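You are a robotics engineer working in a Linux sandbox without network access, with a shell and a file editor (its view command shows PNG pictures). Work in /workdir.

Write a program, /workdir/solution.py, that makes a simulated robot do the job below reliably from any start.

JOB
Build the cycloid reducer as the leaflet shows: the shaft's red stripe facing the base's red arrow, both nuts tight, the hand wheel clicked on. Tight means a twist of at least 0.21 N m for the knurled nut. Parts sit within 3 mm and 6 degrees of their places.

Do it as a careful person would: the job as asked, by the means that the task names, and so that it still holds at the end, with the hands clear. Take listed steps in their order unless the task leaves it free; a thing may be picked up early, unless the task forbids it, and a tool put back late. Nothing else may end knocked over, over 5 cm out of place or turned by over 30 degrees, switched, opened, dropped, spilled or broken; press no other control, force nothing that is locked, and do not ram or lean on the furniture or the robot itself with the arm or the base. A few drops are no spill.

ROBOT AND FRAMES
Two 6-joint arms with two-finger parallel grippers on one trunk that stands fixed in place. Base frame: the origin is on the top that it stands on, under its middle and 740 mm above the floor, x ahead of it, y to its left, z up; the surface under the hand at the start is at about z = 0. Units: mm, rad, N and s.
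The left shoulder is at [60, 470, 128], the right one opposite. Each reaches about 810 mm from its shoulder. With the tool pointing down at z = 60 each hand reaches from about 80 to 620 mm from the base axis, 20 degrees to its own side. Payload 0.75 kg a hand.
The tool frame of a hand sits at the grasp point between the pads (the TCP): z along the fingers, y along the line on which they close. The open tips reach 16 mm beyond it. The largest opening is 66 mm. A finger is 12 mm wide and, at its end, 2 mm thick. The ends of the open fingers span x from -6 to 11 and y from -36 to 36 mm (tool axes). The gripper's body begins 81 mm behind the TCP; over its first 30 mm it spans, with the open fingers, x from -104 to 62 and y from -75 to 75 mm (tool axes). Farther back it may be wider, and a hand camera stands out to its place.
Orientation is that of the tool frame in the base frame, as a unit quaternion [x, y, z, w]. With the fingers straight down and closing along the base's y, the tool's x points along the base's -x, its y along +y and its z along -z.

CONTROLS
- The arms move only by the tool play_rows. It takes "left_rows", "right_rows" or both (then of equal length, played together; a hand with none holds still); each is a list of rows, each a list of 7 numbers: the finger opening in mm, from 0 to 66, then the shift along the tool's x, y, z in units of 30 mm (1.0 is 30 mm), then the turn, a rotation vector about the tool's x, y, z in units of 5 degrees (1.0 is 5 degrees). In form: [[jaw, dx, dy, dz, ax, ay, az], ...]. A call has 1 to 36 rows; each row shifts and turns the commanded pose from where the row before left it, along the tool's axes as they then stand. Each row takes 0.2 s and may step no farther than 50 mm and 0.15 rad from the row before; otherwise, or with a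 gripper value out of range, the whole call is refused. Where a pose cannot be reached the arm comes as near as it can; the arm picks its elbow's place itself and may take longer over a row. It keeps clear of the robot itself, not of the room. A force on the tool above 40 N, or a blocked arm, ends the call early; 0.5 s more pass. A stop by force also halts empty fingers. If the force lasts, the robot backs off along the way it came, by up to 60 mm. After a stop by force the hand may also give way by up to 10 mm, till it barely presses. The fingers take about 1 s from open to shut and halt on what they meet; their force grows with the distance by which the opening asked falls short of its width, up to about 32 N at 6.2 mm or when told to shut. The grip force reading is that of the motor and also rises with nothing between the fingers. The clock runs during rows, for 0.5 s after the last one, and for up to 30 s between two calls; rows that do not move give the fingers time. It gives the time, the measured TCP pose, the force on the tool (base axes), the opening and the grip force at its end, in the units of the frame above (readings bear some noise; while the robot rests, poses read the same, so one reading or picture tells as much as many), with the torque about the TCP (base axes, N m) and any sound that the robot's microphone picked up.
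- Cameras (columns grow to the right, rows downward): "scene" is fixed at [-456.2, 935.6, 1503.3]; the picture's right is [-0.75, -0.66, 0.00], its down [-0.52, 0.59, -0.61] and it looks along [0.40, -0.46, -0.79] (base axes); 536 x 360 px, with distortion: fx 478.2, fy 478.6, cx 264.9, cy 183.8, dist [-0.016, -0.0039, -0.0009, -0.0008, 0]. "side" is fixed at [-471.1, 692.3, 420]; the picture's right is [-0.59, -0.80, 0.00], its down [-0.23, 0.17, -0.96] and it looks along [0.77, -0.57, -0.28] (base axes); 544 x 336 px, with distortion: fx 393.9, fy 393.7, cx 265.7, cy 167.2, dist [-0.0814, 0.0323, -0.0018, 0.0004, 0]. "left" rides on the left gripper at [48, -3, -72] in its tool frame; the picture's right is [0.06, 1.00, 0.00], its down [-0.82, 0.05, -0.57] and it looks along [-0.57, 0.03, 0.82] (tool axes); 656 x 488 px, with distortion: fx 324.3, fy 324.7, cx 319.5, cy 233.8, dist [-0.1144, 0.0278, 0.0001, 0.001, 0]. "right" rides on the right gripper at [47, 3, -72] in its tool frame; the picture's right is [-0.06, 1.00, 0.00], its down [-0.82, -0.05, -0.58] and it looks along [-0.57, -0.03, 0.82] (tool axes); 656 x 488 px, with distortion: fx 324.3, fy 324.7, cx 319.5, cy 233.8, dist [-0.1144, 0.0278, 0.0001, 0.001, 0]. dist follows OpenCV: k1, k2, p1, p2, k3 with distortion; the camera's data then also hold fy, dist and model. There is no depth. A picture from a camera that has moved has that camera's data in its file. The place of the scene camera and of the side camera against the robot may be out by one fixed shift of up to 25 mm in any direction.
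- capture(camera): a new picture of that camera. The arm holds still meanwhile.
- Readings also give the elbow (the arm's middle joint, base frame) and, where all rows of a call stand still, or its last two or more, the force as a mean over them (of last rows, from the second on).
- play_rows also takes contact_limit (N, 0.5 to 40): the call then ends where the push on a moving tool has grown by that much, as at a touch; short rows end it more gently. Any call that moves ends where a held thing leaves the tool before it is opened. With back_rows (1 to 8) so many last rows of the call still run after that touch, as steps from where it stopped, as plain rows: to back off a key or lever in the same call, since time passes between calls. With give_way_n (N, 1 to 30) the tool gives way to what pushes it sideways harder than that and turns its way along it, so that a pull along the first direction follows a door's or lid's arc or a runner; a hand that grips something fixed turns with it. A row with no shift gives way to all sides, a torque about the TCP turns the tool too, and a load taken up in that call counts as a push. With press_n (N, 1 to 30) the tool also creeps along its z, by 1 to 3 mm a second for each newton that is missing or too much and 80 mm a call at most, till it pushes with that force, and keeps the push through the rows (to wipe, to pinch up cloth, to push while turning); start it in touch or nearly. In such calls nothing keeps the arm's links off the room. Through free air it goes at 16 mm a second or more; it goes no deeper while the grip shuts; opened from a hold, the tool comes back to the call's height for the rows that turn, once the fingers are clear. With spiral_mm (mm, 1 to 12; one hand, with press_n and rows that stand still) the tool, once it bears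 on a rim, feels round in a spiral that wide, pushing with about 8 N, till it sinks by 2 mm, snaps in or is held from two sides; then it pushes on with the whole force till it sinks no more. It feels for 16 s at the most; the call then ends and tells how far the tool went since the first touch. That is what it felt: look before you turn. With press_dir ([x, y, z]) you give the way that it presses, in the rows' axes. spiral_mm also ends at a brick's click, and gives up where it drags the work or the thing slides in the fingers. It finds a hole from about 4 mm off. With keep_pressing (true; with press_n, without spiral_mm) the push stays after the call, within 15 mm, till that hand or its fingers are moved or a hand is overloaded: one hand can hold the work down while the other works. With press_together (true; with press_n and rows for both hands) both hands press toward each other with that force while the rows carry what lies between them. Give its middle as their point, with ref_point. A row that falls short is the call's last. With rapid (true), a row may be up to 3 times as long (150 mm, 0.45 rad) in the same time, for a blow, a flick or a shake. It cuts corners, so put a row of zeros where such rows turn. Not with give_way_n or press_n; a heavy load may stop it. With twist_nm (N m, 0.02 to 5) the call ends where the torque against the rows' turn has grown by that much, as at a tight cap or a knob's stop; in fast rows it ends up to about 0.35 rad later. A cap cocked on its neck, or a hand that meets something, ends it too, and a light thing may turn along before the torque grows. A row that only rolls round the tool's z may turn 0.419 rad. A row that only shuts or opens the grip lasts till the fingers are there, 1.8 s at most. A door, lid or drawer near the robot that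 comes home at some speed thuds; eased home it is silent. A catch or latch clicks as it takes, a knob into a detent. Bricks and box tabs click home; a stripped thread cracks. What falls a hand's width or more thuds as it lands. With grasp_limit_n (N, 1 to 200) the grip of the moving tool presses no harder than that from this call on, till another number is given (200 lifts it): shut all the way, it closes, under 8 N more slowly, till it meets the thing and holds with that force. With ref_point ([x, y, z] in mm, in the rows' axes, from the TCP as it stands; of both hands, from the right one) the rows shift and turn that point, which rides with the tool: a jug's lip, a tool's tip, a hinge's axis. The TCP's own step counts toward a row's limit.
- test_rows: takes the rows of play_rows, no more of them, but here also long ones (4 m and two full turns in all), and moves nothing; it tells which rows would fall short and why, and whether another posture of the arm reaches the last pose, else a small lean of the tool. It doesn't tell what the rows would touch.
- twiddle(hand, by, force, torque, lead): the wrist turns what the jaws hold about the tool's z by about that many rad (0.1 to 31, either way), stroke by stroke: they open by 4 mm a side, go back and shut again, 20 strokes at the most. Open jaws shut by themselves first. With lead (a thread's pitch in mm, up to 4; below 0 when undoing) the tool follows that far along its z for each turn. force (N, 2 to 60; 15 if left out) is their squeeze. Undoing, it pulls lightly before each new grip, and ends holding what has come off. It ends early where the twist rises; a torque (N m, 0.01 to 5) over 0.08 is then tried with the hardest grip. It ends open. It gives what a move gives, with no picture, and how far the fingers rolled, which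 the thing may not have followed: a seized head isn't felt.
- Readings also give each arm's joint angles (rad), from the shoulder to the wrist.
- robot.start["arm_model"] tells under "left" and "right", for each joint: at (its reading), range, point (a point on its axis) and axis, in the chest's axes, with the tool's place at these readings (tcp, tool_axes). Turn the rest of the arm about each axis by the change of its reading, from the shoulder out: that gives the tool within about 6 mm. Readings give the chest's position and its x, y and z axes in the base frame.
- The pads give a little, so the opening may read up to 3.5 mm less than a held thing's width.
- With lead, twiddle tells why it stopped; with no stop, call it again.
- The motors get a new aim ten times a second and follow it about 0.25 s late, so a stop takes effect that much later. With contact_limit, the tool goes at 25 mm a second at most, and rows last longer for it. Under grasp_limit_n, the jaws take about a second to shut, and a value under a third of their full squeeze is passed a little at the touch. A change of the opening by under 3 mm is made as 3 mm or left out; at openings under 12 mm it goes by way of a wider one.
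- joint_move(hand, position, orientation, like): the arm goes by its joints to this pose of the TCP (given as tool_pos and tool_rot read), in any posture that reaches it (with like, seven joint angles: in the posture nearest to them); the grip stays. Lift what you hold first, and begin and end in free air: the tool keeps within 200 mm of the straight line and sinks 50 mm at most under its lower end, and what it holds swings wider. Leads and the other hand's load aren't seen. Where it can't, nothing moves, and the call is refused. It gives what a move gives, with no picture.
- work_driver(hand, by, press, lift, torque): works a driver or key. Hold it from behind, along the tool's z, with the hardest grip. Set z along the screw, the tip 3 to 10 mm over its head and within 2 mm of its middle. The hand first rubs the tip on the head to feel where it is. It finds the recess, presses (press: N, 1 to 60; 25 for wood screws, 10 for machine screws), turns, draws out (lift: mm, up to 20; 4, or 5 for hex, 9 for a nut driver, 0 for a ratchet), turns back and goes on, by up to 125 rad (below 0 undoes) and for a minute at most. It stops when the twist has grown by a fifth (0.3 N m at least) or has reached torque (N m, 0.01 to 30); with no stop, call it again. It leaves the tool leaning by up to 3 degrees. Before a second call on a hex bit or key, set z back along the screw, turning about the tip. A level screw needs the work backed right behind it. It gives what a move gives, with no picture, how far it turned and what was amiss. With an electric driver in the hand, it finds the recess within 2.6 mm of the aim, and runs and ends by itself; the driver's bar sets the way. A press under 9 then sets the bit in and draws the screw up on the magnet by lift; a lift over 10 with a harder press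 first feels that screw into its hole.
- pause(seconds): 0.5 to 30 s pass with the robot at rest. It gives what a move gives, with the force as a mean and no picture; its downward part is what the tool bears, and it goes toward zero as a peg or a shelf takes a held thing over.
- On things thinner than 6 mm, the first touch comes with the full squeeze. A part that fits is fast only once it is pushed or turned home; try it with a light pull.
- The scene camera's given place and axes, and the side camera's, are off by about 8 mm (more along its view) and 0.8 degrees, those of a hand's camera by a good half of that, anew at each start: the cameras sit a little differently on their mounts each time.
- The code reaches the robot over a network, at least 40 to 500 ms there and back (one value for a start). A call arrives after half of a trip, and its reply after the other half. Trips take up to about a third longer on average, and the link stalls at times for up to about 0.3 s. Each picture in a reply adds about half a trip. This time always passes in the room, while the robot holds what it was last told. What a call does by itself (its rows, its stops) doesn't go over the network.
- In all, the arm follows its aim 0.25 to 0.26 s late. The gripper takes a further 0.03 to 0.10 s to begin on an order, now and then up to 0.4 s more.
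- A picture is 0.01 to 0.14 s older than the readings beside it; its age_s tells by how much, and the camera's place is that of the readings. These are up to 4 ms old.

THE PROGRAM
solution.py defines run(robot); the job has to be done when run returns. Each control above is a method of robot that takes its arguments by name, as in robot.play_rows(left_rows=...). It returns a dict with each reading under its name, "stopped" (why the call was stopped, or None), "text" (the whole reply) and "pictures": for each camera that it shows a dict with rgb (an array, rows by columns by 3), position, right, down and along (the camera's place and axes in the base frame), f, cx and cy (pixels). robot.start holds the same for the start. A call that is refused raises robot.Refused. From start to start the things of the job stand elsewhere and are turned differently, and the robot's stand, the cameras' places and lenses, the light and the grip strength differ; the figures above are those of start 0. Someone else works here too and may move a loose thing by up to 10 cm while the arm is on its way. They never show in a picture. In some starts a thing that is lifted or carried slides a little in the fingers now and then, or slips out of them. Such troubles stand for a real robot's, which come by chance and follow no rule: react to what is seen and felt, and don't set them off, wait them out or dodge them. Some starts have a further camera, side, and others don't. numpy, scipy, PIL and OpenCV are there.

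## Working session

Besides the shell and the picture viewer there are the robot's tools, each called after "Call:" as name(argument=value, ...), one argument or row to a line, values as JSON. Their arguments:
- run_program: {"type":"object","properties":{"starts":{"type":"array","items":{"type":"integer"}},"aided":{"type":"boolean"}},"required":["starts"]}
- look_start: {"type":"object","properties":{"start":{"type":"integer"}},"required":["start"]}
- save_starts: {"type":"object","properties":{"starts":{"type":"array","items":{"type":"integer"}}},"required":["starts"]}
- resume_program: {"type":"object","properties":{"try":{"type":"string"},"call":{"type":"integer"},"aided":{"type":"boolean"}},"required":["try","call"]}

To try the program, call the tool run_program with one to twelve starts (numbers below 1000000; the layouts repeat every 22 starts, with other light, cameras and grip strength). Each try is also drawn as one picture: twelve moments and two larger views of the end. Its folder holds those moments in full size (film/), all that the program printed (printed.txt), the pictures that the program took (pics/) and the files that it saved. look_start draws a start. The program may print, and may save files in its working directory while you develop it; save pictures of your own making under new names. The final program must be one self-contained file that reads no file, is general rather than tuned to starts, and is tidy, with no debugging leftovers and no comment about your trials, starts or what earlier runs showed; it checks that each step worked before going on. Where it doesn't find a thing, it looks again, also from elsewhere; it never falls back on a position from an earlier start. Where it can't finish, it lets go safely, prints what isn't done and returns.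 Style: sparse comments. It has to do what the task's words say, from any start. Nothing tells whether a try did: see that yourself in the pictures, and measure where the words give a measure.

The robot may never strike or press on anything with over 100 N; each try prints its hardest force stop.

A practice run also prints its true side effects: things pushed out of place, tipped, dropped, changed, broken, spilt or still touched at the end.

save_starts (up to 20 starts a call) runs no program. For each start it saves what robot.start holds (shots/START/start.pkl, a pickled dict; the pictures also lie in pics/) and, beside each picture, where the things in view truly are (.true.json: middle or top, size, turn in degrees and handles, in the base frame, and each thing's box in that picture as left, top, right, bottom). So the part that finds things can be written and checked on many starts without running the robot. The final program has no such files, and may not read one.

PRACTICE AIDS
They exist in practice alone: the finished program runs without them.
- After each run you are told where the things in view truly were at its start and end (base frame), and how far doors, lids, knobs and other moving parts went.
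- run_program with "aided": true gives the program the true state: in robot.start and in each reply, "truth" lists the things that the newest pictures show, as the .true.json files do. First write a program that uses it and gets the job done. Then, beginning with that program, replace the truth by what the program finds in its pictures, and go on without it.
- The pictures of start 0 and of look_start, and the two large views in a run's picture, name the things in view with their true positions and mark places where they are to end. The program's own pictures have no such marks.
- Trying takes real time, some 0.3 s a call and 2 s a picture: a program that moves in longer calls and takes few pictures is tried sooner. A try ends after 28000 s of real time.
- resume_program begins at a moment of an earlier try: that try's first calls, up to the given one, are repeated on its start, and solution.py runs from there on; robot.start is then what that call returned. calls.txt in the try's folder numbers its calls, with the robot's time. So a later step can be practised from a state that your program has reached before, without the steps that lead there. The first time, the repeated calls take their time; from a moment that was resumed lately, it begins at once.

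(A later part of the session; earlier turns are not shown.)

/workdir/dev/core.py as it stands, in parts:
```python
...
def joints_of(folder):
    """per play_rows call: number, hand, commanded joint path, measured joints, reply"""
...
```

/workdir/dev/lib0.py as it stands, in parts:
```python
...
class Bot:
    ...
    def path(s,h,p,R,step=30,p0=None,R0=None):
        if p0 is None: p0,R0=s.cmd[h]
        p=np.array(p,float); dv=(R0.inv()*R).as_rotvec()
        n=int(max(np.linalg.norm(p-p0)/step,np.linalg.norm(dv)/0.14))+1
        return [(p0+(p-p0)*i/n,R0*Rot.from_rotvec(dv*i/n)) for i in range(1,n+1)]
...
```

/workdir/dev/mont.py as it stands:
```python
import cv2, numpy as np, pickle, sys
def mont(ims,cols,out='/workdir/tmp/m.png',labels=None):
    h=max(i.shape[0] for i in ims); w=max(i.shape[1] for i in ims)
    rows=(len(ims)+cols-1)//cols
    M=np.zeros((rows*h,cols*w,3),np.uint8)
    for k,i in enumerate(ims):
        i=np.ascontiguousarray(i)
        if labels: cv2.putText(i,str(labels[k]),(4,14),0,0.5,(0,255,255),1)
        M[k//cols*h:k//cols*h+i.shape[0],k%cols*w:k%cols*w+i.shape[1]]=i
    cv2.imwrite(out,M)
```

```bash
cd /workdir; ls runs/016_start94 | head -30; for s in 89 90 94 95 96 99 100 101 103 104 106 107; do echo "== $s"; grep -E "TROUBLE|STOP|REPLAN|HIGH|STILL|base again|tighten|press |push " runs/016_start$s/notes.txt | cut -c1-170 | head -24; done
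```

```text
calls.txt
film
film.png
job117.pkl
job133.pkl
job149.pkl
job166.pkl
job186.pkl
job202.pkl
job220.pkl
job242.pkl
job276.pkl
job297.pkl
job312.pkl
job32.pkl
job330.pkl
job358.pkl
job389.pkl
job397.pkl
job412.pkl
job468.pkl
job480.pkl
job52.pkl
job542.pkl
job570.pkl
job74.pkl
job78.pkl
job99.pkl
lens_left.pkl
lens_right.pkl
== 89
[18] STOP time_s: 39.9 | left_force: [-9.9, 27.0, -6.0] | left_wrist_torque: [0.2, 0.01, -0.02] | right_force: [0.5, -1.0, 0.3] | right_wrist_torque: [-0.03, 0.04, 0.05] 
[20] STOP time_s: 41.9 | left_force: [-13.4, 32.3, -9.4] | left_wrist_torque: [-0.27, -0.17, -0.03] | right_force: [1.2, 0.4, 0.7] | right_wrist_torque: [-0.02, 0.05, 0.0
== 90
[165] TROUBLE the roller is not where it was
[176] TROUBLE the roller is not where it was
[243] TROUBLE the bush is not where it was
[277] REPLAN
[314] TROUBLE the tube is not where it was
[339] REPLAN
[465] TROUBLE the nut slipped out of the fingers
[497]   STILL BLOCKED at 88
[506]   STILL BLOCKED at 88
[516]   STILL BLOCKED at 88
[527]   STILL BLOCKED at 88
[536]   STILL BLOCKED at 88
[547]   STILL BLOCKED at 88
[549] TROUBLE the nut won't go in
[573]   STILL BLOCKED at 88
[584]   STILL BLOCKED at 88
[596]   STILL BLOCKED at 88
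[607]   STILL BLOCKED at 88
[619]   STILL BLOCKED at 88
[630]   STILL BLOCKED at 88
[632] TROUBLE the nut won't go in
[660]   STILL BLOCKED at 88
[671]   STILL BLOCKED at 88
[680]   STILL BLOCKED at 88
== 94
[78] TROUBLE the roller is not where it was
[397] TROUBLE the fingers were stopped on their way to the nut
[465]   tighten [0, 0.43]
[539]   tighten [0, 0.4]
[564]   press 10 [5.9, -15.8, 15.0] None [-3.05 -0.53 91.02]
[565]   press 20 [3.1, -5.4, 23.2] None [-3.82 -0.85 90.73]
[566]   press 30 [1.1, 0.9, 34.7] snap [-5.39 -1.91 89.73]
== 95
[196] STOP time_s: 447.2 | left_force: [0.1, 0.2, 0.1] | left_wrist_torque: [-0.02, 0.04, -0.05] | right_force: [11.0, -2.0, 1.5] | right_wrist_torque: [0.13, 0.29, -0.05
[196] TROUBLE the right arm was stopped on its way: out of reach
[423]   tighten [0, 0.41]
[477]   tighten [0, 0.32]
[497]   press 10 [8.7, 11.3, 18.1] snap [-0.87  0.47 90.2 ]
== 96
[336] TROUBLE the guide can't be put in as it is held
[350] TROUBLE the guide can't be put in as it is held
[363] TROUBLE the guide can't be put in as it is held
[376] TROUBLE the guide can't be put in as it is held
== 99
[33] STOP time_s: 107.7 | left_force: [0.6, -0.3, 0.7] | left_wrist_torque: [-0.02, 0.02, -0.01] | right_force: [-13.8, -31.4, -11.7] | right_wrist_torque: [0.23, -0.21, 
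[33] TROUBLE the right arm was stopped on its way: stopped in row 3 (right hand): the force on the tool passed its limit at 40 N (the readings are from after the stop); t
[35] STOP time_s: 109.7 | left_force: [1.4, 0.2, 0.1] | left_wrist_torque: [-0.01, 0.0, 0.02] | right_force: [-12.9, -30.0, -11.4] | right_wrist_torque: [0.21, -0.2, 0.02
[35] TROUBLE the right arm was stopped on its way: stopped in row 3 (right hand): the force on the tool passed its limit at 40 N (the readings are from after the stop); t
[410]   tighten [0, 0.34]
[420] TROUBLE the fingers were stopped on their way to the nut
[504]   tighten [0, 0.06, 0.11, 0.11, 0.25, 0.15, 0.16, 0.12, 0.06, 0.18, 0.23, 0.23, -0.04, 0.08, 0.0, 0.04]
[510] TROUBLE the nut slipped out of the fingers
[558] TROUBLE no nut was found
[593] TROUBLE no nut was found
[628] TROUBLE no nut was found
[664] TROUBLE no nut was found
== 100
[200] TROUBLE the fingers were stopped on their way to the roller
[414]   tighten [0, 0.4]
[483]   tighten [0, 0.4]
[505]   press 10 [7.5, -15.9, 15.8] None [ 2.86  0.28 90.55]
[506]   press 20 [4.2, -8.8, 24.6] None [ 4.12  0.75 90.39]
[507]   press 30 [4.3, -8.5, 37.2] snap [ 5.06  1.52 89.33]
== 101
[385]   tighten [0, 0.44]
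[445]   tighten [0, 0.31, 0.33]
[470]   press 10 [3.9, -6.4, 18.8] None [ 1.93  1.68 91.27]
[471]   press 20 [0.4, -0.1, 22.8] snap [ 2.27  2.11 90.12]
== 103
[397]   tighten [0, 0.48]
[451]   tighten [0, 0.41]
[486]   press 10 [3.1, -12.9, 15.9] None [-0.29  0.01 91.  ]
[487]   press 20 [3.1, -10.2, 26.0] None [-0.64 -1.06 90.63]
[488]   press 30 [0.9, -5.9, 37.4] snap [-1.71 -2.27 89.  ]
== 104
[302] TROUBLE the guide is not where it was
[311] TROUBLE the guide can't be put in as it is held
[388]   tighten [0, 0.46]
[464]   tighten [0, 0.46]
[496]   press 10 [5.3, -11.5, 15.0] None [ 1.66  1.16 90.93]
[497]   press 20 [3.7, -6.9, 23.6] None [ 2.65  1.78 90.77]
[498]   press 30 [5.3, -6.3, 36.2] snap [ 3.71  2.42 89.45]
== 106
[54] STOP time_s: 165.7 | left_force: [0.5, -1.5, 1.1] | left_wrist_torque: [0.03, 0.13, 0.0] | right_force: [-0.5, 0.1, 0.1] | right_wrist_torque: [-0.03, 0.0, 0.0] | le
[54] TROUBLE the left arm was stopped on its way: stopped in row 15 (left hand): the held thing left the tool; the commanded pose is now the measured one
[103] TROUBLE no shaft was found
[138] TROUBLE no shaft was found
[173] TROUBLE no shaft was found
[209] TROUBLE no shaft was found
== 107
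[501]   tighten [0, 0.44]
[523]   press 10 [5.1, -14.6, 14.9] None [ 0.57  0.42 91.51]
[524]   press 20 [1.6, -6.0, 23.9] None [ 1.61  1.23 90.53]
[525]   press 30 [0.7, -2.1, 31.5] snap [ 2.78  2.96 83.9 ]
```

View /workdir/runs/016_start89/film.png

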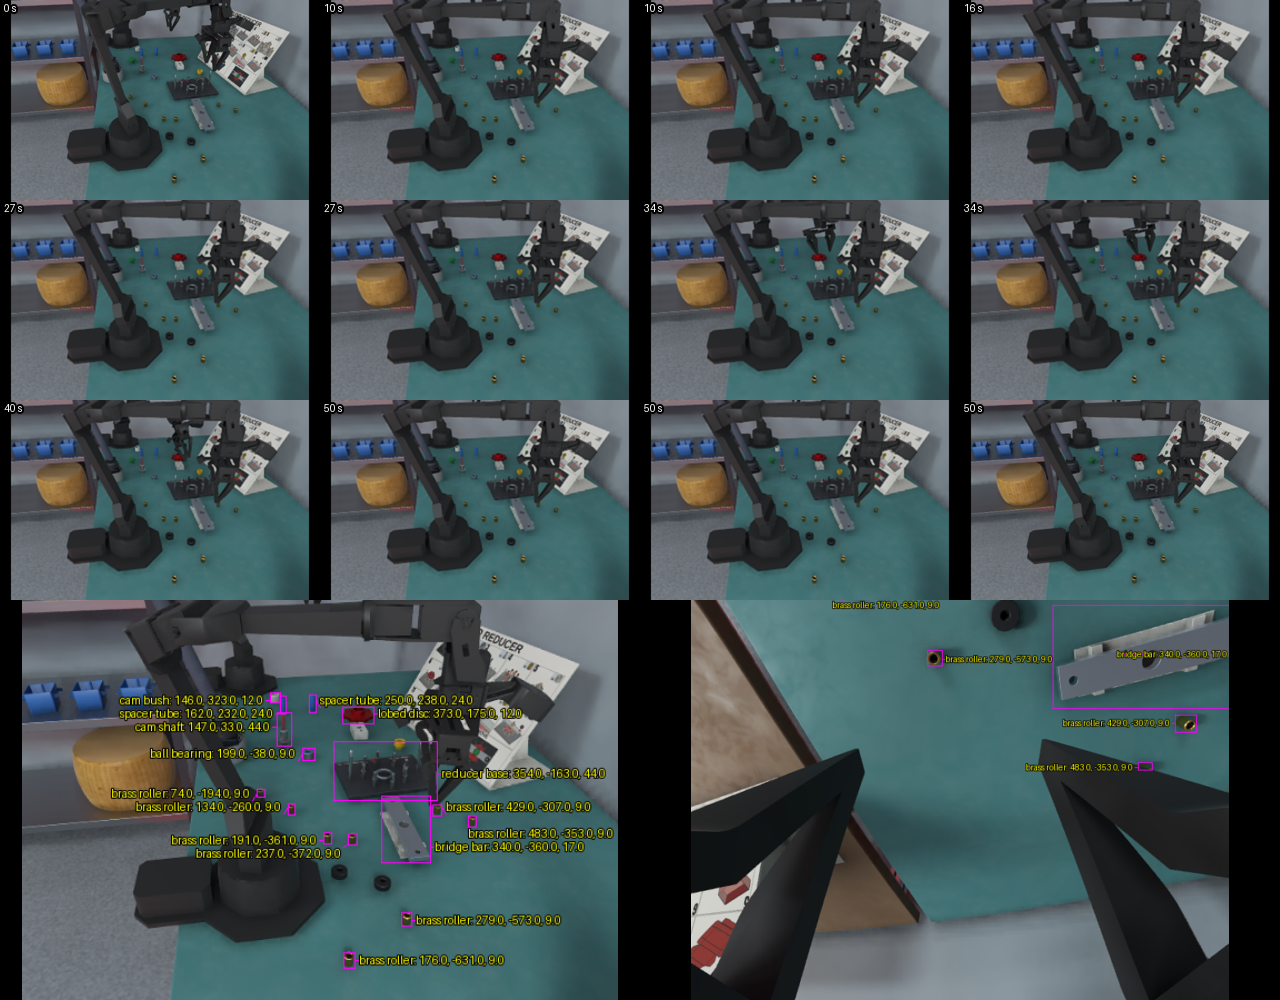

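```bash
cd /workdir; cat runs/016_start89/notes.txt | cut -c1-700; cat runs/016_start89/calls.txt | cut -c1-200; sed -n '/\[33\]/,/\[37\]/p' runs/016_start99/notes.txt | cut -c1-600 | head; sed -n 28,40p runs/016_start99/calls.txt | cut -c1-200
```

```text
[18] STOP time_s: 39.9 | left_force: [-9.9, 27.0, -6.0] | left_wrist_torque: [0.2, 0.01, -0.02] | right_force: [0.5, -1.0, 0.3] | right_wrist_torque: [-0.03, 0.04, 0.05] | left joints allow a turn about the tool's z of: [4.189, -1.745] | stops so far: 1, the hardest at 40 N | stopped in row 3 (left hand): the force on the tool passed its limit at 40 N (the readings are from after the stop); the commanded pose is now the measured one
[20] STOP time_s: 41.9 | left_force: [-13.4, 32.3, -9.4] | left_wrist_torque: [-0.27, -0.17, -0.03] | right_force: [1.2, 0.4, 0.7] | right_wrist_torque: [-0.02, 0.05, 0.03] | left joints allow a turn about the tool's z of: [4.189, -1.745] | stops so far: 2, the hardest at 40 N | stopped in row 3 (left hand): the force on the tool passed its limit at 40 N (the readings are from after the stop); the commanded pose is now the measured one
1 1.1 s joint_move
2 3.7 s play_rows
3 4.6 s joint_move
4 9.6 s play_rows
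5 9.7 s capture
6 12.6 s play_rows
7 12.7 s capture
8 15.9 s play_rows
9 16.0 s capture
10 19.3 s play_rows
11 19.4 s capture
12 27.1 s play_rows
13 27.1 s capture
14 34.2 s play_rows
15 34.4 s capture
16 38.5 s play_rows
17 38.6 s capture
18 39.9 s play_rows
19 40.7 s joint_move
20 41.9 s play_rows
21 42.7 s joint_move
22 50.1 s play_rows
[33] STOP time_s: 107.7 | left_force: [0.6, -0.3, 0.7] | left_wrist_torque: [-0.02, 0.02, -0.01] | right_force: [-13.8, -31.4, -11.7] | right_wrist_torque: [0.23, -0.21, -0.03] | right joints allow a turn about the tool's z of: [1.745, -4.189] | stops so far: 1, the hardest at 40 N | stopped in row 3 (right hand): the force on the tool passed its limit at 40 N (the readings are from after the stop); the commanded pose is now the measured one
[33] TROUBLE the right arm was stopped on its way: stopped in row 3 (right hand): the force on the tool passed its limit at 40 N (the readings are from after the stop); the commanded pose is now the measured one
[33] == state 33
[35] STOP time_s: 109.7 | left_force: [1.4, 0.2, 0.1] | left_wrist_torque: [-0.01, 0.0, 0.02] | right_force: [-12.9, -30.0, -11.4] | right_wrist_torque: [0.21, -0.2, 0.02] | right joints allow a turn about the tool's z of: [1.745, -4.189] | stops so far: 2, the hardest at 40 N | stopped in row 3 (right hand): the force on the tool passed its limit at 40 N (the readings are from after the stop); the commanded pose is now the measured one
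[35] TROUBLE the right arm was stopped on its way: stopped in row 3 (right hand): the force on the tool passed its limit at 40 N (the readings are from after the stop); the commanded pose is now the measured one
[35] == state 35
[39] pick bearing left [330.   0.] off [ 2.13 -4.96  0.22] score 0.88 0.87
[40]     settle [0.08 0.63] -0.72 [-0.04  0.11 -0.07]
[41]     settle [-0.01  0.6 ] -0.52 [-0.09 -0.01 -0.36]
[42]   miss [ 0.21  0.81  0.5  -0.07 -0.03  0.01] gap 28.9 force 20.9
28 65.6 s capture
29 72.1 s play_rows
30 72.2 s capture
31 76.5 s play_rows
32 76.6 s capture
33 107.7 s play_rows
34 108.7 s joint_move
35 109.7 s play_rows
36 110.8 s joint_move
37 117.4 s play_rows
38 120.7 s play_rows
39 120.8 s capture
40 122.7 s play_rows
```

```bash
cd /workdir; cat > tmp/a1.py <<'E'
import sys; sys.path.insert(0,'/workdir/dev')
from core import *
for f,ns in(('runs/016_start89',(16,18,20,22)),('runs/016_start99',(31,33,35,37))):
    for j in joints_of(f):
        if j['n'] in ns:
            a=j['arm']; print(f,j['n'],j['h'],'q0',np.degrees(j['q0']).round(1),a.fk(j['q0'])[:3,3],'end',np.degrees(j['q']).round(1),a.fk(j['q'])[:3,3])
            for p in j['P'][:7]: print('    ',np.degrees(p).round(1),a.fk(p)[:3,3])
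E
python tmp/a1.py
```

```text
runs/016_start89 16 left q0 [-67.3  57.3  21.3   4.6  76.7  -1.2] [ 319.8 -109.5  171.5] end [-70.1  61.5  19.5   4.9  59.3 -72.2] [ 310.  -176.3  168.1]
     [-67.5  57.   21.2   4.6  75.9  -3.7] [ 317.97 -112.85  176.61]
     [-67.8  57.2  21.2   4.6  74.4  -9.6] [ 317.33 -118.36  176.44]
     [-68.   57.5  21.2   4.8  73.  -15.6] [ 317.19 -123.61  176.2 ]
     [-68.2  57.7  20.4   4.8  71.5 -21.5] [ 317.02 -130.6   181.54]
     [-68.5  58.   20.3   4.8  70.  -27.4] [ 316.22 -136.14  181.47]
     [-68.7  58.3  20.2   4.8  68.6 -33.4] [ 315.55 -141.61  181.41]
     [-68.9  58.6  20.1   4.8  67.1 -39.3] [ 314.64 -147.16  181.34]
runs/016_start89 18 left q0 [-70.1  61.5  19.5   4.9  59.3 -72.2] [ 310.  -176.3  168.1] end [-69.2  59.3  22.9   4.9  58.8 -71.4] [ 317.3 -166.1  170.2]
     [-68.8  56.3  23.1   4.8  58.1 -71.1] [ 321.   -162.63  206.25]
     [-66.   52.1  30.    4.8  56.7 -68.8] [ 345.75 -136.11  207.11]
     [-63.2  48.6  35.6   4.8  56.1 -66.5] [ 368.64 -108.65  208.01]
     [-60.3  45.5  40.3   4.8  55.8 -64.2] [389.59 -80.4  208.95]
     [-57.5  42.6  44.5   4.8  56.3 -61.8] [407.94 -50.37 208.98]
     [-54.7  39.9  48.2   4.8  56.6 -59.5] [424.85 -20.94 210.02]
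     [-51.9  37.4  51.7   4.8  57.  -57.2] [439.75   8.88 211.09]
runs/016_start89 20 left q0 [-69.2  59.4  22.5   4.9  59.4 -71.5] [ 317.  -165.1  170.3] end [-68.   56.6  27.1   4.9  58.1 -70.2] [ 327.5 -152.2  173.4]
     [-67.9  54.4  26.1   4.9  57.9 -70.2] [ 328.49 -151.9   207.63]
     [-65.   50.4  32.4   4.9  56.8 -67.9] [ 353.11 -124.54  208.5 ]
     [-62.1  47.   37.7   4.9  56.3 -65.5] [375.76 -96.25 209.41]
     [-59.3  44.   42.2   4.9  56.2 -63.2] [396.37 -67.19 210.35]
     [-56.4  41.2  46.2   4.9  56.8 -60.8] [414.25 -36.38 210.4 ]
     [-53.5  38.5  49.9   4.9  57.2 -58.4] [430.63  -6.21 211.44]
     [-50.6  36.   53.3   4.9  57.7 -56.1] [444.92  24.32 212.53]
runs/016_start89 22 left q0 [-68.   56.6  26.5   4.9  58.5 -70.2] [ 327.4 -152.2  175.5] end [17.4 -9.5 97.4  4.9 92.1 -0.2] [293.  560.8 241.8]
     [-66.6  51.8  29.9   4.9  57.4 -69.1] [ 338.38 -137.53  209.84]
     [-63.7  48.2  35.6   4.9  56.7 -66.7] [ 362.53 -109.33  210.69]
     [-60.8  45.   40.4   4.9  56.4 -64.3] [384.6  -80.25 211.57]
     [-57.8  42.1  44.7   4.9  56.9 -61.9] [403.92 -49.3  211.55]
     [-54.9  39.3  48.6   4.9  57.2 -59.5] [421.63 -18.91 212.54]
     [-52.   36.7  52.1   4.9  57.7 -57.1] [437.18  11.93 213.57]
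     [-49.   34.3  55.3   4.9  58.3 -54.7] [450.56  43.05 214.63]
runs/016_start99 31 right q0 [ 64.6  55.6  20.2   3.3 104.9  -3.3] [282.4  23.1 175.2] end [68.5 57.8 16.7  3.6 91.4 69.4] [267.4  89.4 177.2]
     [ 64.9  55.3  19.3   3.4 104.2  -0.7] [281.16  28.02 182.68]
     [ 65.2  55.5  19.    3.4 103.1   5.3] [280.38  33.45 182.62]
     [ 65.5  55.6  18.7   3.5 102.   11.4] [279.27  39.01 182.58]
     [ 65.8  55.8  18.5   3.5 100.8  17.4] [278.38  44.45 182.52]
     [66.1 56.  18.3  3.5 99.7 23.5] [277.29  49.96 182.47]
     [66.4 56.1 18.1  3.5 98.4 29.6] [276.31  55.41 182.41]
     [66.7 56.2 18.   3.6 97.2 35.6] [275.13  60.93 182.35]
runs/016_start99 33 right q0 [68.5 57.8 16.7  3.6 91.4 69.4] [267.4  89.4 177.2] end [67.4 56.  20.2  3.5 90.4 68.1] [275.6  80.4 176.6]
     [67.  52.4 21.4  3.6 89.4 68.1] [278.78  76.02 207.93]
     [63.6 47.6 29.6  3.6 86.5 65.3] [304.11  50.   208.99]
     [60.3 43.8 36.   3.6 84.6 62.5] [327.21  22.98 210.13]
     [56.9 40.4 41.3  3.6 83.3 59.7] [348.04  -4.89 211.32]
     [53.6 37.4 46.   3.6 82.3 57. ] [366.57 -33.45 212.55]
     [50.3 34.5 50.2  3.6 81.5 54.2] [382.78 -62.53 213.81]
     [46.9 31.8 54.1  3.6 80.9 51.4] [396.68 -91.97 215.11]
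runs/016_start99 35 right q0 [67.5 56.6 19.2  3.6 91.1 68.3] [275.4  81.  175.4] end [66.7 54.2 23.7  3.2 89.3 67.3] [281.2  72.6 175.5]
     [66.  50.9 24.1  3.3 88.8 66.9] [286.95  66.88 206.81]
     [62.7 46.5 31.6  3.3 86.3 64.1] [311.27  40.89 207.94]
     [59.4 42.9 37.6  3.3 84.6 61.4] [333.41  13.96 209.13]
     [56.1 39.7 42.6  3.3 83.3 58.7] [353.32 -13.75 210.37]
     [52.8 36.7 47.1  3.3 82.4 56. ] [370.98 -42.1  211.65]
     [49.5 33.9 51.2  3.3 81.6 53.2] [386.38 -70.91 212.97]
     [46.2 31.3 55.   3.3 81.1 50.5] [ 399.54 -100.02  214.31]
runs/016_start99 37 right q0 [66.8 54.6 23.8  3.3 89.  67.2] [280.6  73.8 170.5] end [-18.5 -10.2  98.1   3.9  92.7  -3. ] [ 295.4 -534.7  240.7]
     [65.2 49.3 27.2  3.1 87.8 66. ] [292.61  58.77 205.25]
     [61.8 45.2 34.1  3.1 85.6 63.2] [317.05  31.8  206.52]
     [58.4 41.6 39.8  3.1 84.1 60.4] [339.17   3.87 207.85]
     [55.  38.5 44.8  3.4 82.9 57.6] [357.95 -24.17 209.28]
     [51.6 35.5 49.2  3.4 82.  54.8] [375.36 -53.44 210.69]
     [48.2 32.7 53.2  3.4 81.4 52. ] [390.38 -83.14 212.13]
     [44.8 30.1 56.9  3.5 81.  49.2] [ 402.9  -112.98  213.61]
```

```bash
cd /workdir; cat > tmp/a2.py <<'E'
import sys; sys.path.insert(0,'/workdir/dev')
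from core import *
for s in (90,94,95,96,99,100,101,103,104,106,107):
    f=f'runs/016_start{s}'; J=joints_of(f); worst=[]
    for j in J:
        r=j['r']; a=j['arm']; P=np.vstack([j['P'][:1],j['P']]); m=(abs(np.diff(P[:,2]))/np.sin((P[1:,2]+P[:-1,2])/4)).max(); worst.append(m)
        if (r['stopped'] and 'twist' not in r['stopped'] and 'torque' not in r['stopped']) or 'out of reach' in r['text']:
            print(f,j['n'],j['h'],j['tag'][:80],'\n   ',r['stopped'] or [l for l in r['text'].split('\n') if 'out of reach' in l],'\n    q0',np.degrees(j['q0']).round(1),a.fk(j['q0'])[:3,3],'end',np.degrees(j['q']).round(1),a.fk(j['q'])[:3,3],r[j['h']+'_force'],'m',round(m,2),'rows',len(j['P']))
    print(s,'worst',np.sort(worst)[-5:])
E
python tmp/a2.py
```

```text
runs/016_start90 201 right   BLOCKED at 49.5 
    stopped in row 3 (right hand): it sank and bears again, or is held from two sides; the commanded pose is now the measured one 
    q0 [56.9 46.5 57.6  0.5 76.  50.1] [338.9 -39.9  65.8] end [56.5 51.1 56.4  1.1 75.  49.9] [341.4 -38.3  30. ] [5.2, 7.9, 2.7] m 0.0 rows 3
runs/016_start90 217 right   BLOCKED at 49.5 
    stopped in row 3 (right hand): it sank and bears again, or is held from two sides; the commanded pose is now the measured one 
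    q0 [58.7 55.4 41.5 -0.1 83.4  6.6] [345.6  -1.4  66.3] end [58.6 60.7 38.6  0.3 83.8  6.5] [347.2   1.6  29.7] [15.0, 22.7, 7.2] m 0.0 rows 3
runs/016_start90 268 right   BLOCKED at 59.5 
    stopped in row 3 (right hand): it sank and bears again, or is held from two sides; the commanded pose is now the measured one 
    q0 [62.9 43.3 59.3  0.8 74.1 -4.2] [291.8 -11.1  86. ] end [62.8 44.7 62.5  1.1 68.1 -4.5] [293.5  -7.6  57.6] [-3.4, -6.7, -1.9] m 0.0 rows 3
runs/016_start90 467 right == state 465 
    stopped in row 3 (right hand): the held thing left the tool; the commanded pose is now the measured one 
    q0 [ 55.7  32.7  74.8  -0.6  73.7 -45.6] [ 313.8 -101.8   95.5] end [ 55.6  31.9  72.6  -0.6  76.2 -45.5] [ 315.7 -100.2  112.5] [-4.6, -5.1, -2.9] m 0.02 rows 6
runs/016_start90 496 right   BLOCKED at 88 
    stopped in row 3 (right hand): it sank and bears again, or is held from two sides; the commanded pose is now the measured one 
    q0 [  56.8   31.7   73.1   -0.4   73.7 -145. ] [310.8 -89.4 111.6] end [  56.7   31.3   75.1   -0.4   70.  -145.1] [313.1 -86.9 105.1] [-2.5, -2.9, -1.7] m 0.0 rows 3
runs/016_start90 515 right   BLOCKED at 88 
    stopped in row 3 (right hand): it sank and bears again, or is held from two sides; the commanded pose is now the measured one 
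    q0 [  55.7   33.1   72.2    1.9   74.5 -146.5] [312.7 -89.1 105.3] end [  55.5   33.4   73.4    1.5   71.5 -146.1] [317.4 -87.1  97. ] [-3.6, -4.9, -4.0] m 0.0 rows 3
runs/016_start90 572 right   BLOCKED at 88 
    stopped in row 3 (right hand): it sank and bears again, or is held from two sides; the commanded pose is now the measured one 
    q0 [  56.8   31.3   74.2    0.2   72.6 -145.2] [308.2 -89.3 109.4] end [  56.9   31.3   75.3    0.    70.6 -144.9] [309.2 -87.9 104.3] [-2.9, -2.8, -1.5] m 0.0 rows 3
runs/016_start90 659 right   BLOCKED at 88 
    stopped in row 3 (right hand): it sank and bears again, or is held from two sides; the commanded pose is now the measured one 
    q0 [  57.    30.2   75.9    0.2   71.7 -143.5] [304.7 -92.8 109.8] end [  57.1   30.8   76.1    0.1   70.8 -142.6] [305.2 -90.7 103.9] [0.5, 2.1, 0.8] m 0.0 rows 3
runs/016_start90 752 right   BLOCKED at 88 
    stopped in row 3 (right hand): it sank and bears again, or is held from two sides; the commanded pose is now the measured one 
    q0 [  56.3   31.4   75.1    1.1   71.9 -144.8] [307.9 -91.4 103.7] end [  56.5   32.4   75.2   -0.2   70.3 -143.4] [312.7 -89.2  95.9] [3.1, 6.7, 4.8] m 0.0 rows 3
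runs/016_start90 775 right   BLOCKED at 88 
    stopped in row 3 (right hand): it sank and bears again, or is held from two sides; the commanded pose is now the measured one 
    q0 [  57.    29.9   78.5   -0.7   67.6 -142.2] [307.4 -92.9  99.4] end [  56.7   29.2   80.8   -0.2   63.9 -142.8] [309.2 -92.1  93.9] [-4.5, -6.3, -4.2] m 0.0 rows 3
runs/016_start90 793 right   held [ 0.52 -0.1  -0.54  0.07 -0.89  0.  ] 0.78 45 
    stopped in row 6 (right hand): the force on the tool passed its limit at 47 N (the readings are from after the stop); the commanded pose is now the measured one 
    q0 [  57.5   16.8  115.8   -0.3   41.7 -156.7] [ 237.6 -192.9   19. ] end [  57.6   16.6  116.7   -0.6   39.9 -155.7] [ 237.5 -192.8   16.9] [1.8, 0.8, 4.4] m 0.01 rows 7
90 worst [0.44 0.44 0.47 0.56 0.56]
runs/016_start94 48 left   BLOCKED at 19.5 
    stopped in row 3 (left hand): the force on the tool passed its limit at 40 N (the readings are from after the stop); the commanded pose is now the measured one 
    q0 [-68.5  57.9  41.5  -1.5  70.   -2.8] [272.9 -82.4  45.2] end [-68.5  59.7  38.9  -1.4  71.6  -2.4] [273.9 -84.9  40.8] [7.7, -18.4, 4.8] m 0.0 rows 3
runs/016_start94 198 right   BLOCKED at 49.5 
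    stopped in row 3 (right hand): it sank and bears again, or is held from two sides; the commanded pose is now the measured one 
    q0 [ 67.8  34.   78.9   0.3  67.6 -43.4] [227.9 -57.1  64.9] end [ 67.8  34.9  80.6   0.3  64.7 -43.5] [227.7 -57.5  49.7] [3.4, 6.9, 3.5] m 0.0 rows 3
runs/016_start94 354 right   BLOCKED at 88 
    stopped in row 3 (right hand): it sank and bears again, or is held from two sides; the commanded pose is now the measured one 
    q0 [ 61.2  30.9  75.5   0.6  73.4 -50.6] [273.2 -78.5 106.5] end [ 61.9  33.8  76.2  -0.8  71.4 -49.7] [273.1 -76.7  80.1] [-3.8, -7.9, -3.6] m 0.0 rows 3
runs/016_start94 374 left   BLOCKED at 104.0 
    stopped in row 3 (left hand): it sank and bears again, or is held from two sides; the commanded pose is now the measured one 
    q0 [-68.8  45.5  47.6  -0.8  66.7  -3.2] [269.6 -77.7 138. ] end [-68.8  46.7  52.   -0.9  60.1  -3.1] [271.5 -82.1 105.9] [4.4, -10.3, 5.5] m 0.0 rows 3
runs/016_start94 385 left   BLOCKED at 72 
    stopped in row 3 (left hand): it sank and bears again, or is held from two sides; the commanded pose is now the measured one 
    q0 [-68.3  45.7  53.8  -1.8  59.3  -2.8] [272.2 -77.5 105.7] end [-68.2  46.2  55.   -2.   56.8  -2.7] [273.2 -80.1  96.3] [5.8, -14.8, 7.7] m 0.0 rows 3
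runs/016_start94 393 right pick nut right [135.   0.] off [ 0.44 -0.13  0.84] score 0.87 0.84 
    ["right hand out of reach, approached as far as the arm can: row 2 (row 2: the arm would meet the robot's body; short by 8.0 mm and 0.0 rad)"] 
    q0 [100.3 -19.9 140.4   1.1  59.9 -35.2] [  29.5 -320.1   63.5] end [100.8 -19.8 141.    0.9  59.  -34.5] [  28.8 -320.9   60.6] [2.4, 0.1, 7.6] m 0.02 rows 6
runs/016_start94 395 right     settle [  2.63 -15.31] 23.04 [-8.51 -1.77 -0.01] 
    ["right hand out of reach, approached as far as the arm can: row 1 (row 1: the arm would meet the robot's body; short by 15.0 mm and 0.017 rad)"] 
    q0 [100.9 -19.8 141.    0.9  59.1 -34.4] [  28.7 -321.4   60.6] end [100.8 -18.4 141.9   0.8  56.7 -34.3] [  28.9 -320.5   52.8] [-0.3, -2.5, 7.5] m 0.01 rows 4
runs/016_start94 397 right     settle [  2.63 -15.31] 23.04 [-8.51 -1.77 -0.01] 
    ["right hand out of reach, approached as far as the arm can: row 1 (row 1: the arm would meet the robot's body; short by 8.0 mm and 0.017 rad)"] 
    q0 [100.9 -18.3 141.9   0.6  57.  -34.2] [  29.6 -321.5   52.5] end [100.8 -18.4 142.    0.8  56.5 -34.5] [  29.2 -320.2   52.3] [-2.7, -0.2, 6.1] m 0.01 rows 8
runs/016_start94 499 left   BLOCKED at 88 
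    stopped in row 3 (left hand): it sank and bears again, or is held from two sides; the commanded pose is now the measured one 
    q0 [ -69.2   46.5   48.8    0.4   86.4 -153.7] [243.6 -11.1 111.5] end [ -69.3   44.7   53.4    0.4   82.2 -153.8] [241.6  -7.9 103.2] [-1.9, 6.6, -3.5] m 0.0 rows 3
94 worst [0.44 0.67 0.68 0.69 0.76]
runs/016_start95 89 right   BLOCKED at 49.5 
    stopped in row 3 (right hand): it sank and bears again, or is held from two sides; the commanded pose is now the measured one 
    q0 [56.3 36.8 73.9  1.3 70.4  4.5] [311.8 -84.6  67.7] end [56.6 38.5 74.2  0.6 69.   5. ] [312.2 -83.6  52.4] [4.3, 5.9, 4.1] m 0.0 rows 3
runs/016_start95 196 right == state 195 
    ["right hand out of reach, approached as far as the arm can: row 21 (row 21: the arm would meet the robot's body; short by 17.0 mm and 0.017 rad)"] 
    q0 [49.3 27.7 86.   1.3 67.  42.9] [ 326.9 -153.    78.6] end [-19.3  -9.4 132.4   0.   77.5   0. ] [ 184.5 -513.5   79.3] [11.0, -2.0, 1.5] m 0.08 rows 24
95 worst [0.52 0.56 0.57 0.61 0.89]
runs/016_start96 182 right   BLOCKED at 49.5 
    stopped in row 3 (right hand): it sank and bears again, or is held from two sides; the commanded pose is now the measured one 
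    q0 [ 71.1  42.8  64.2  -2.5  75.1 -32.6] [225.6 -11.6  64.8] end [ 71.1  43.3  66.5  -2.3  71.6 -32.5] [225.1 -11.3  49.5] [-1.3, -3.0, -1.4] m 0.0 rows 3
runs/016_start96 201 right   BLOCKED at 49.5 
    stopped in row 3 (right hand): it sank and bears again, or is held from two sides; the commanded pose is now the measured one 
    q0 [ 81.7  43.8  62.3  -2.2  74.4 -51.4] [139.   22.1  66. ] end [ 81.9  44.5  64.6  -2.4  70.4 -50.8] [138.   24.   48.5] [0.1, -3.0, -1.2] m 0.0 rows 3
96 worst [0.43 0.44 0.5  0.54 0.8 ]
runs/016_start99 33 right == state 32 
    stopped in row 3 (right hand): the force on the tool passed its limit at 40 N (the readings are from after the stop); the commanded pose is now the measured one 
    q0 [68.5 57.8 16.7  3.6 91.4 69.4] [267.4  89.4 177.2] end [67.4 56.  20.2  3.5 90.4 68.1] [275.6  80.4 176.6] [-13.8, -31.4, -11.7] m 0.65 rows 31
runs/016_start99 35 right == state 33 
    stopped in row 3 (right hand): the force on the tool passed its limit at 40 N (the readings are from after the stop); the commanded pose is now the measured one 
    q0 [67.5 56.6 19.2  3.6 91.1 68.3] [275.4  81.  175.4] end [66.7 54.2 23.7  3.2 89.3 67.3] [281.2  72.6 175.5] [-12.9, -30.0, -11.4] m 0.54 rows 31
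runs/016_start99 95 right   BLOCKED at 49.5 
    stopped in row 3 (right hand): it sank and bears again, or is held from two sides; the commanded pose is now the measured one 
    q0 [66.2 49.5 51.6  1.7 69.2  6.9] [281.8  45.2  72.5] end [66.2 49.7 55.7  1.4 62.5  7.2] [283.8  47.9  50.5] [2.4, 5.7, 1.0] m 0.0 rows 3
runs/016_start99 135 left   BLOCKED at 49.5 
    stopped in row 3 (left hand): it sank and bears again, or is held from two sides; the commanded pose is now the measured one 
    q0 [-49.2  38.3  71.1  -3.7  71.5 -20. ] [357.5 106.2  69.3] end [-49.4  39.   74.5  -3.4  65.7 -20.2] [358.  105.8  46.7] [6.1, -7.3, 3.1] m 0.0 rows 3
runs/016_start99 152 right   BLOCKED at 49.5 
    stopped in row 3 (right hand): it sank and bears again, or is held from two sides; the commanded pose is now the measured one 
    q0 [ 59.4  54.3  42.6  11.   76.2 -46.9] [319.2  39.7  75.1] end [ 60.   61.1  37.1   9.7  78.9 -46.6] [319.2  44.5  36.4] [-1.0, -2.3, -0.1] m 0.0 rows 3
runs/016_start99 361 right     settle [ 0.48 -0.09] 2.37 [-0.18  0.21 -0.06] 
    stopped in row 8 (right hand): the force on the tool passed its limit at 40 N (the readings are from after the stop); the commanded pose is now the measured one 
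    q0 [  59.8   55.2   31.     3.6   94.  -150.1] [326.2  11.3 123.1] end [  59.8   57.3   30.3    3.7   94.6 -150.1] [325.8  11.5 106.7] [10.0, 17.6, 5.7] m 0.05 rows 8
runs/016_start99 416 right pick nut right [30.  0.] off [-1.5   0.02  1.25] score 0.86 0.86 
    ["right hand out of reach, approached as far as the arm can: row 1 (row 1: the arm would meet the robot's body; short by 8.0 mm and 0.017 rad)"] 
    q0 [ 64.  -18.5 140.1   3.6  58.7  32.1] [ 119.6 -323.8   61.1] end [ 63.8 -17.5 141.    3.7  56.4  32.1] [ 120.6 -322.8   54.6] [0.7, -0.4, 8.6] m 0.02 rows 5
runs/016_start99 418 right     settle [-4.38 -9.95] 14.01 [-4.28  2.03 -0.01] 
    ["right hand out of reach, approached as far as the arm can: row 1 (row 1: the arm would meet the robot's body; short by 5.0 mm and 0.0 rad)"] 
    q0 [ 64.2 -17.5 141.1   3.6  56.3  32.5] [ 119.8 -322.9   54.2] end [ 63.8 -15.4 142.2   3.9  53.2  31.7] [ 120.8 -322.5   43.7] [-1.6, 1.6, 8.9] m 0.01 rows 4
runs/016_start99 420 right     settle [-4.38 -9.95] 14.01 [-4.28  2.03 -0.01] 
    ["right hand out of reach, approached as far as the arm can: row 1 (row 1: the arm would meet the robot's body; short by 9.0 mm and 0.017 rad)"] 
    q0 [ 63.9 -15.5 142.3   3.6  53.   32.1] [ 121.  -322.6   43.4] end [ 64.1 -15.4 142.6   3.8  52.5  32.1] [ 120.5 -322.1   42.2] [0.9, 0.2, 5.8] m 0.01 rows 6
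runs/016_start99 500 left   foot [ 0.29 -0.7  72.72] [-1.1, 0.6, 1.3] 
    stopped in row 1 (left hand): the held thing left the tool; the commanded pose is now the measured one 
    q0 [-51.2  18.8  94.5  -4.3  71.  -17.3] [274.4 181.2 100.2] end [-51.   18.8  94.5  -3.8  71.4 -16. ] [276.  184.  100.3] [0.6, 0.9, -0.8] m 0.0 rows 1
99 worst [0.67 0.69 0.72 0.83 1.1 ]
runs/016_start100 168 right   BLOCKED at 49.5 
    stopped in row 3 (right hand): it sank and bears again, or is held from two sides; the commanded pose is now the measured one 
    q0 [72.6 41.6 66.2 -2.  74.  38.9] [210.5 -11.6  65.6] end [72.6 42.5 67.7 -2.  71.5 38.8] [210.6 -11.8  50.2] [-1.6, -4.3, -1.1] m 0.0 rows 3
runs/016_start100 197 left pick roller left [345. -20.] off [ 0.2  -0.11 -0.37] score 0.84 0.84 
    ["left hand out of reach, approached as far as the arm can: row 1 (row 1: the arm would meet the robot's body; short by 18.0 mm and 0.017 rad)"] 
    q0 [-85.4  57.6  40.6 -19.3  90.1 -71.3] [ 36.1 -61.6  63.1] end [-85.3  57.5  41.4 -18.9  89.  -71.2] [ 38.4 -62.1  59. ] [0.8, -12.5, 4.6] m 0.03 rows 5
runs/016_start100 200 left     settle [1.48 0.12] -0.92 [ 0.11 -0.   -0.21] 
    ["left hand out of reach, approached as far as the arm can: row 2 (row 2: the arm would meet the robot's body; short by 5.0 mm and 0.0 rad)"] 
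    q0 [-85.   59.6  41.3 -19.   87.6 -70.1] [ 41.1 -64.6  39.5] end [-85.1  59.9  41.8 -18.9  86.7 -70. ] [ 41.1 -64.6  33.7] [0.0, 8.3, 2.8] m 0.03 rows 6
runs/016_start100 348 left   BLOCKED at 72 
    stopped in row 3 (left hand): the force on the tool passed its limit at 40 N (the readings are from after the stop); the commanded pose is now the measured one 
    q0 [-67.6  47.3  49.7  -0.1  85.2   1. ] [255.9  -6.1 100. ] end [-67.5  47.9  50.5  -0.3  83.4   0.5] [257.2  -8.1  89.6] [3.0, -8.3, 3.4] m 0.0 rows 3
runs/016_start100 372 right   BLOCKED at 88 
    stopped in row 3 (right hand): it sank and bears again, or is held from two sides; the commanded pose is now the measured one 
    q0 [  62.1   31.2   74.8   -0.2   78.2 -152.1] [262.8 -88.1 108.1] end [  61.8   31.5   76.    -0.    76.2 -152.4] [264.8 -88.4  99.3] [3.8, 3.1, 0.9] m 0.0 rows 3
100 worst [0.42 0.42 0.43 0.43 0.45]
runs/016_start101 128 right   BLOCKED at 49.5 
    stopped in row 3 (right hand): it sank and bears again, or is held from two sides; the commanded pose is now the measured one 
    q0 [67.7 58.8 35.2 -1.1 87.7 -1.8] [274.1  42.2  66.2] end [67.8 59.6 38.1 -1.4 82.7 -1. ] [275.7  46.7  43.4] [6.7, 16.7, 4.7] m 0.0 rows 3
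runs/016_start101 345 right   BLOCKED at 88 
    stopped in row 3 (right hand): it sank and bears again, or is held from two sides; the commanded pose is now the measured one 
    q0 [  66.3   52.3   39.2    0.4   92.7 -153.3] [271.   13.5 107.8] end [  66.1   53.3   38.9    0.4   92.3 -153.3] [273.5  14.5 100. ] [10.5, 21.6, 10.1] m 0.0 rows 3
101 worst [0.47 0.48 0.52 0.73 0.79]
103 worst [0.43 0.44 0.46 0.58 0.68]
runs/016_start104 95 right   BLOCKED at 49.5 
    stopped in row 3 (right hand): it sank and bears again, or is held from two sides; the commanded pose is now the measured one 
    q0 [64.2 39.1 69.4  3.6 73.3 -8.1] [254.1 -40.3  70.5] end [64.5 40.8 70.8  3.3 69.6 -7.9] [255.  -37.   49.9] [0.2, -0.5, 1.2] m 0.0 rows 3
runs/016_start104 129 right   BLOCKED at 49.5 
    stopped in row 3 (right hand): it sank and bears again, or is held from two sides; the commanded pose is now the measured one 
    q0 [71.8 44.1 60.5  3.1 76.5 44.2] [206.2   7.8  72.7] end [72.  45.3 62.9  2.4 72.1 45.1] [207.7   9.3  49.7] [0.3, 2.9, 0.0] m 0.0 rows 3
runs/016_start104 209 right   BLOCKED at 59.5 
    stopped in row 3 (right hand): it sank and bears again, or is held from two sides; the commanded pose is now the measured one 
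    q0 [67.1 48.1 50.5  3.3 83.2 -5.3] [251.6  11.5  87.8] end [67.1 48.5 55.3  3.5 76.3 -5.9] [251.9  13.7  59.7] [4.4, 10.5, 5.7] m 0.0 rows 3
104 worst [0.46 0.47 0.49 0.5  0.58]
runs/016_start106 54 left   miss [-0.3   0.81  0.77  0.12 -0.07 -0.12] gap 11.0 force 32.6 
    stopped in row 15 (left hand): the held thing left the tool; the commanded pose is now the measured one 
    q0 [-87.  -17.  136.3   6.3  70.6  30.1] [ 87.9 333.   78.1] end [-72.7  22.2  79.4   8.6  82.   76. ] [206.6  99.4 154.2] [0.5, -1.5, 1.1] m 1.03 rows 26
106 worst [0.43 0.43 0.44 0.54 1.03]
runs/016_start107 87 right   BLOCKED at 49.5 
    stopped in row 3 (right hand): it sank and bears again, or is held from two sides; the commanded pose is now the measured one 
    q0 [ 61.6  35.8  75.3   1.7  70.  -12.5] [271.1 -66.8  68.8] end [ 61.7  36.6  78.2   1.6  64.8 -12.4] [271.5 -65.7  48.1] [-3.1, -6.0, -1.1] m 0.0 rows 3
runs/016_start107 138 right   BLOCKED at 49.5 
    stopped in row 3 (right hand): it sank and bears again, or is held from two sides; the commanded pose is now the measured one 
    q0 [ 69.7  48.7  53.    1.3  79.7 -20.4] [235.9  17.9  69.3] end [ 69.5  49.1  56.5   1.9  74.3 -20.8] [235.9  20.2  48.3] [-3.2, -6.6, -2.0] m 0.0 rows 3
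runs/016_start107 178 right   BLOCKED at 49.5 
    stopped in row 3 (right hand): it sank and bears again, or is held from two sides; the commanded pose is now the measured one 
    q0 [ 58.8  41.4  65.8   2.   74.2 -45.4] [304.8 -52.6  69.3] end [ 58.7  41.5  70.    2.2  68.1 -46. ] [304.7 -53.   47.8] [4.2, 6.3, 2.2] m 0.0 rows 3
runs/016_start107 458 left   BLOCKED at 88 
    stopped in row 3 (left hand): it sank and bears again, or is held from two sides; the commanded pose is now the measured one 
    q0 [ -64.7   35.9   66.9    2.4   80.3 -140.1] [264.3  56.6 109.9] end [ -64.6   36.1   69.3    2.    76.5 -139.7] [264.3  54.8  95.8] [4.9, -8.3, 5.1] m 0.0 rows 3
107 worst [0.44 0.45 0.45 0.46 0.64]
```

```bash
cd /workdir; awk -F'[][]' '$2>=385 && $2<=520' runs/016_start90/notes.txt | grep -v settle | cut -c1-230
```

```text
[386] pick guide left [300.   0.] off [-0.79  0.65 -0.66] score 0.93 0.96
[390]   miss [-0.07 -1.27  0.3   0.01  0.46 -0.18] gap 26.4 force 22.7
[392]   held [ 0.9   0.01 -0.85 -0.21 -0.51  0.  ] 0.96 51
[392]   base [-0.53  0.3  -0.34  0.05 -0.57 -0.06] 0.64 530
[392]   foot [  1.67   4.64 117.58] [-2.3, 4.8, -5.3]
[392]   lined up [  1.67   4.64 117.58] cost 18.4
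[400]   held [ 0.09  0.05 -0.16 -0.11 -0.16  0.  ] 0.96 51
[400]   base [ 0.63 -0.23  0.19  0.09 -0.05 -0.11] 0.62 482
[400]   foot [-0.73  0.99 95.36] [6.7, -12.9, 3.3]
[407]   held [ 0.15  0.05 -0.08  0.05 -1.44  0.  ] 0.67 51
[407]   base [-0.01  0.2   0.06 -0.06  0.04  0.05] 0.59 438
[407]   foot [-0.75 -0.06 64.19] [-6.2, 11.4, -7.4]
[409]   held [-0.   -0.04  0.06  0.1  -0.3   0.  ] 0.75 52
[409]   base [-0.33 -0.42  0.03 -0.2  -0.02  0.18] 0.6 432
[409]   foot [-0.31 -0.15 61.54] [-5.4, 9.7, -5.1]
[411] == state 411
[414] pick nut right [45.  0.] off [2.12 3.59 0.86] score 0.84 0.84
[420]   miss [ 1.04 -0.18  1.22  0.19  0.14  0.17] gap 26.7 force 22.1
[422]   held [ 0.67  0.07 -0.15  0.02  3.19  0.  ] 0.76 51
[422]   base [-1.29  1.58  1.42  0.57  0.22  0.05] 0.65 542
[422]   foot [  0.49  -2.71 102.09] [4.0, 6.9, 1.8]
[422]   lined up [  0.49  -2.71 102.09] cost 2.4
[426]   held [ 0.19  0.02 -0.1   0.04  1.08  0.  ] 0.67 51
[426]   base [-0.03 -0.48  0.13 -0.49  0.27  0.24] 0.62 437
[426]   foot [-0.23 -0.43 82.24] [6.0, 7.5, 1.8]
[428]   stroke True 2.5 0.04 None
[429]   held [ 0.21 -0.01 -0.71 -0.03 -1.44  0.  ] 0.73 51
[429]   base [-0.17 -0.25  0.45  0.54  0.41  0.45] 0.55 186
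[429]   foot [ 0.18 -0.39 81.4 ] [0.6, 1.9, 0.8]
[434]   stroke True 2.49 0.01 None
[435]   held [-1.38  0.01 -1.85 -0.08  2.77  0.  ] 0.65 46
[435]   base [-0.16 -0.33  0.08  0.07  0.09  0.36] 0.56 181
[435]   foot [-1.54  0.05 78.9 ] [2.9, 2.9, -0.1]
[439]   stroke True 2.48 0.07 None
[440]   held [ 0.57 -0.01 -1.27 -0.02 -1.64  0.  ] 0.69 49
[440]   base [ 0.06 -0.03 -0.16  0.17 -0.1   0.11] 0.57 195
[440]   foot [-0.41 -0.12 76.87] [0.3, 3.0, -1.0]
[443]   stroke True 2.49 -0.01 None
[444]   held [-0.47  0.01 -0.17  0.03 -1.06  0.  ] 0.71 49
[444]   base [-0.18  0.03  0.25 -0.08  0.06 -0.07] 0.53 194
[444]   foot [-0.58 -0.11 75.94] [-2.7, -2.7, -0.7]
[447]   stroke True 2.49 0.06 None
[448]   held [-0.56 -0.01 -0.5  -0.   -1.23  0.  ] 0.57 49
[448]   base [-0.28  0.34 -0.11  0.07  0.04 -0.19] 0.55 193
[448]   foot [-0.54 -0.14 74.92] [2.4, 3.9, -0.1]
[451]   stroke True 2.49 0.06 None
[452]   held [-0.41 -0.07 -0.31  0.06 -1.38  0.  ] 0.69 49
[452]   base [ 0.28  0.01  0.08 -0.02 -0.03 -0.02] 0.58 194
[452]   foot [-0.5  -0.16 73.89] [-1.2, -2.2, 0.0]
[456]   stroke True 2.49 0.06 None
[457]   held [-0.44 -0.08 -0.15  0.08 -0.25  0.  ] 0.69 48
[457]   base [-0.19 -0.08  0.02 -0.03  0.04 -0.01] 0.56 183
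[457]   foot [-0.75 -0.17 72.98] [-0.6, -1.9, 0.1]
[461]   stroke True 2.5 0.08 None
[462]   held [-0.16 -0.08 -0.73  0.03 -2.27  0.  ] 0.65 49
[462]   base [ 0.24  0.25 -0.33 -0.02 -0.04 -0.09] 0.59 181
[462]   foot [-0.28 -0.22 71.73] [0.0, -2.1, 0.7]
[465]   stroke False -0.79 -0.05 None
[465] TROUBLE the nut slipped out of the fingers
[465] == state 465
[482] pick nut right [15.  0.] off [ 0.68 -1.3   0.67] score 0.74 0.77
[488]   miss [-0.78 -0.23 -2.18 -0.13 -0.    0.32] gap 26.7 force 21.8
[491]   held [ 0.89 -0.1  -0.2   0.03 -0.72  0.  ] 0.67 51
[491]   base [-1.23  1.81  1.39  0.56  0.23  0.19] 0.61 537
[491]   foot [  0.65  -1.95 100.72] [0.6, 1.9, -1.5]
[491]   lined up [  0.65  -1.95 100.72] cost -3.4
[495]   held [-1.65 -0.05  1.82  0.12 -0.86  0.  ] 0.62 47
[495]   base [-0.1   0.   -0.02 -0.11 -0.04 -0.08] 0.59 509
[495]   foot [-0.34  2.   89.31] [-3.8, -4.6, 0.1]
[495]   BLOCKED at 88
[496]   spiral [5.585, -0.524] | the right tool went since the first touch: [0.8, 0.8, -6.4] | stopped in row 3 (right hand): it sank and bears again, or is held from two sides; the commanded pose is now the measured one
[497]   held [3.45 0.11 4.95 0.1  2.54 0.  ] 0.57 47
[497]   base [-0.2   0.52 -0.04  0.06  0.24 -0.05] 0.61 518
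[497]   foot [-2.24  2.02 88.  ] [-2.5, -2.9, -1.7]
[497]   STILL BLOCKED at 88
[500]   held [ 0.27 -0.09 -0.24  0.24 -0.2   0.  ] 0.53 47
[500]   base [ 0.11 -0.28  0.05 -0.01 -0.14  0.11] 0.63 546
[500]   foot [-2.28  5.98 94.36] [6.4, 9.5, 3.0]
[506]   held [-0.63  0.05  0.69  0.1   1.09  0.  ] 0.64 47
[506]   base [ 0.22 -0.54 -0.14 -0.22  0.05  0.07] 0.58 476
[506]   foot [-0.63  1.44 88.64] [-2.5, -2.6, 0.2]
[506]   STILL BLOCKED at 88
[508]   held [ 0.09 -0.01 -0.09  0.07 -0.32  0.  ] 0.68 47
[508]   base [-0.01  0.17  0.22  0.07 -0.04 -0.03] 0.62 528
[508]   foot [-2.8   3.29 95.04] [5.6, 8.2, 2.4]
[514]   held [-0.3  -0.03 -0.05  0.07 -3.75  0.  ] 0.7 47
[514]   base [-0.03 -0.17  0.04 -0.15  0.13  0.13] 0.59 477
[514]   foot [-0.03 -0.06 88.63] [-1.2, -1.6, 2.3]
[514]   BLOCKED at 88
[515]   spiral [5.585, -0.349] | the right tool went since the first touch: [4.1, 1.7, -7.8] | stopped in row 3 (right hand): it sank and bears again, or is held from two sides; the commanded pose is now the measured one
[516]   held [1.87 0.12 8.8  0.01 1.54 0.  ] 0.64 45
[516]   base [ 0.    0.11 -0.19 -0.08 -0.01  0.03] 0.62 480
[516]   foot [-0.92  3.88 89.22] [-3.6, -4.9, -4.0]
[516]   STILL BLOCKED at 88
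[519]   held [ 0.59  0.05 -0.52  0.16 -0.23  0.  ] 0.6 45
[519]   base [-0.09  0.33 -0.01  0.23 -0.04 -0.22] 0.6 498
[519]   foot [-0.66  4.23 90.77] [-0.6, 0.1, -6.6]
```

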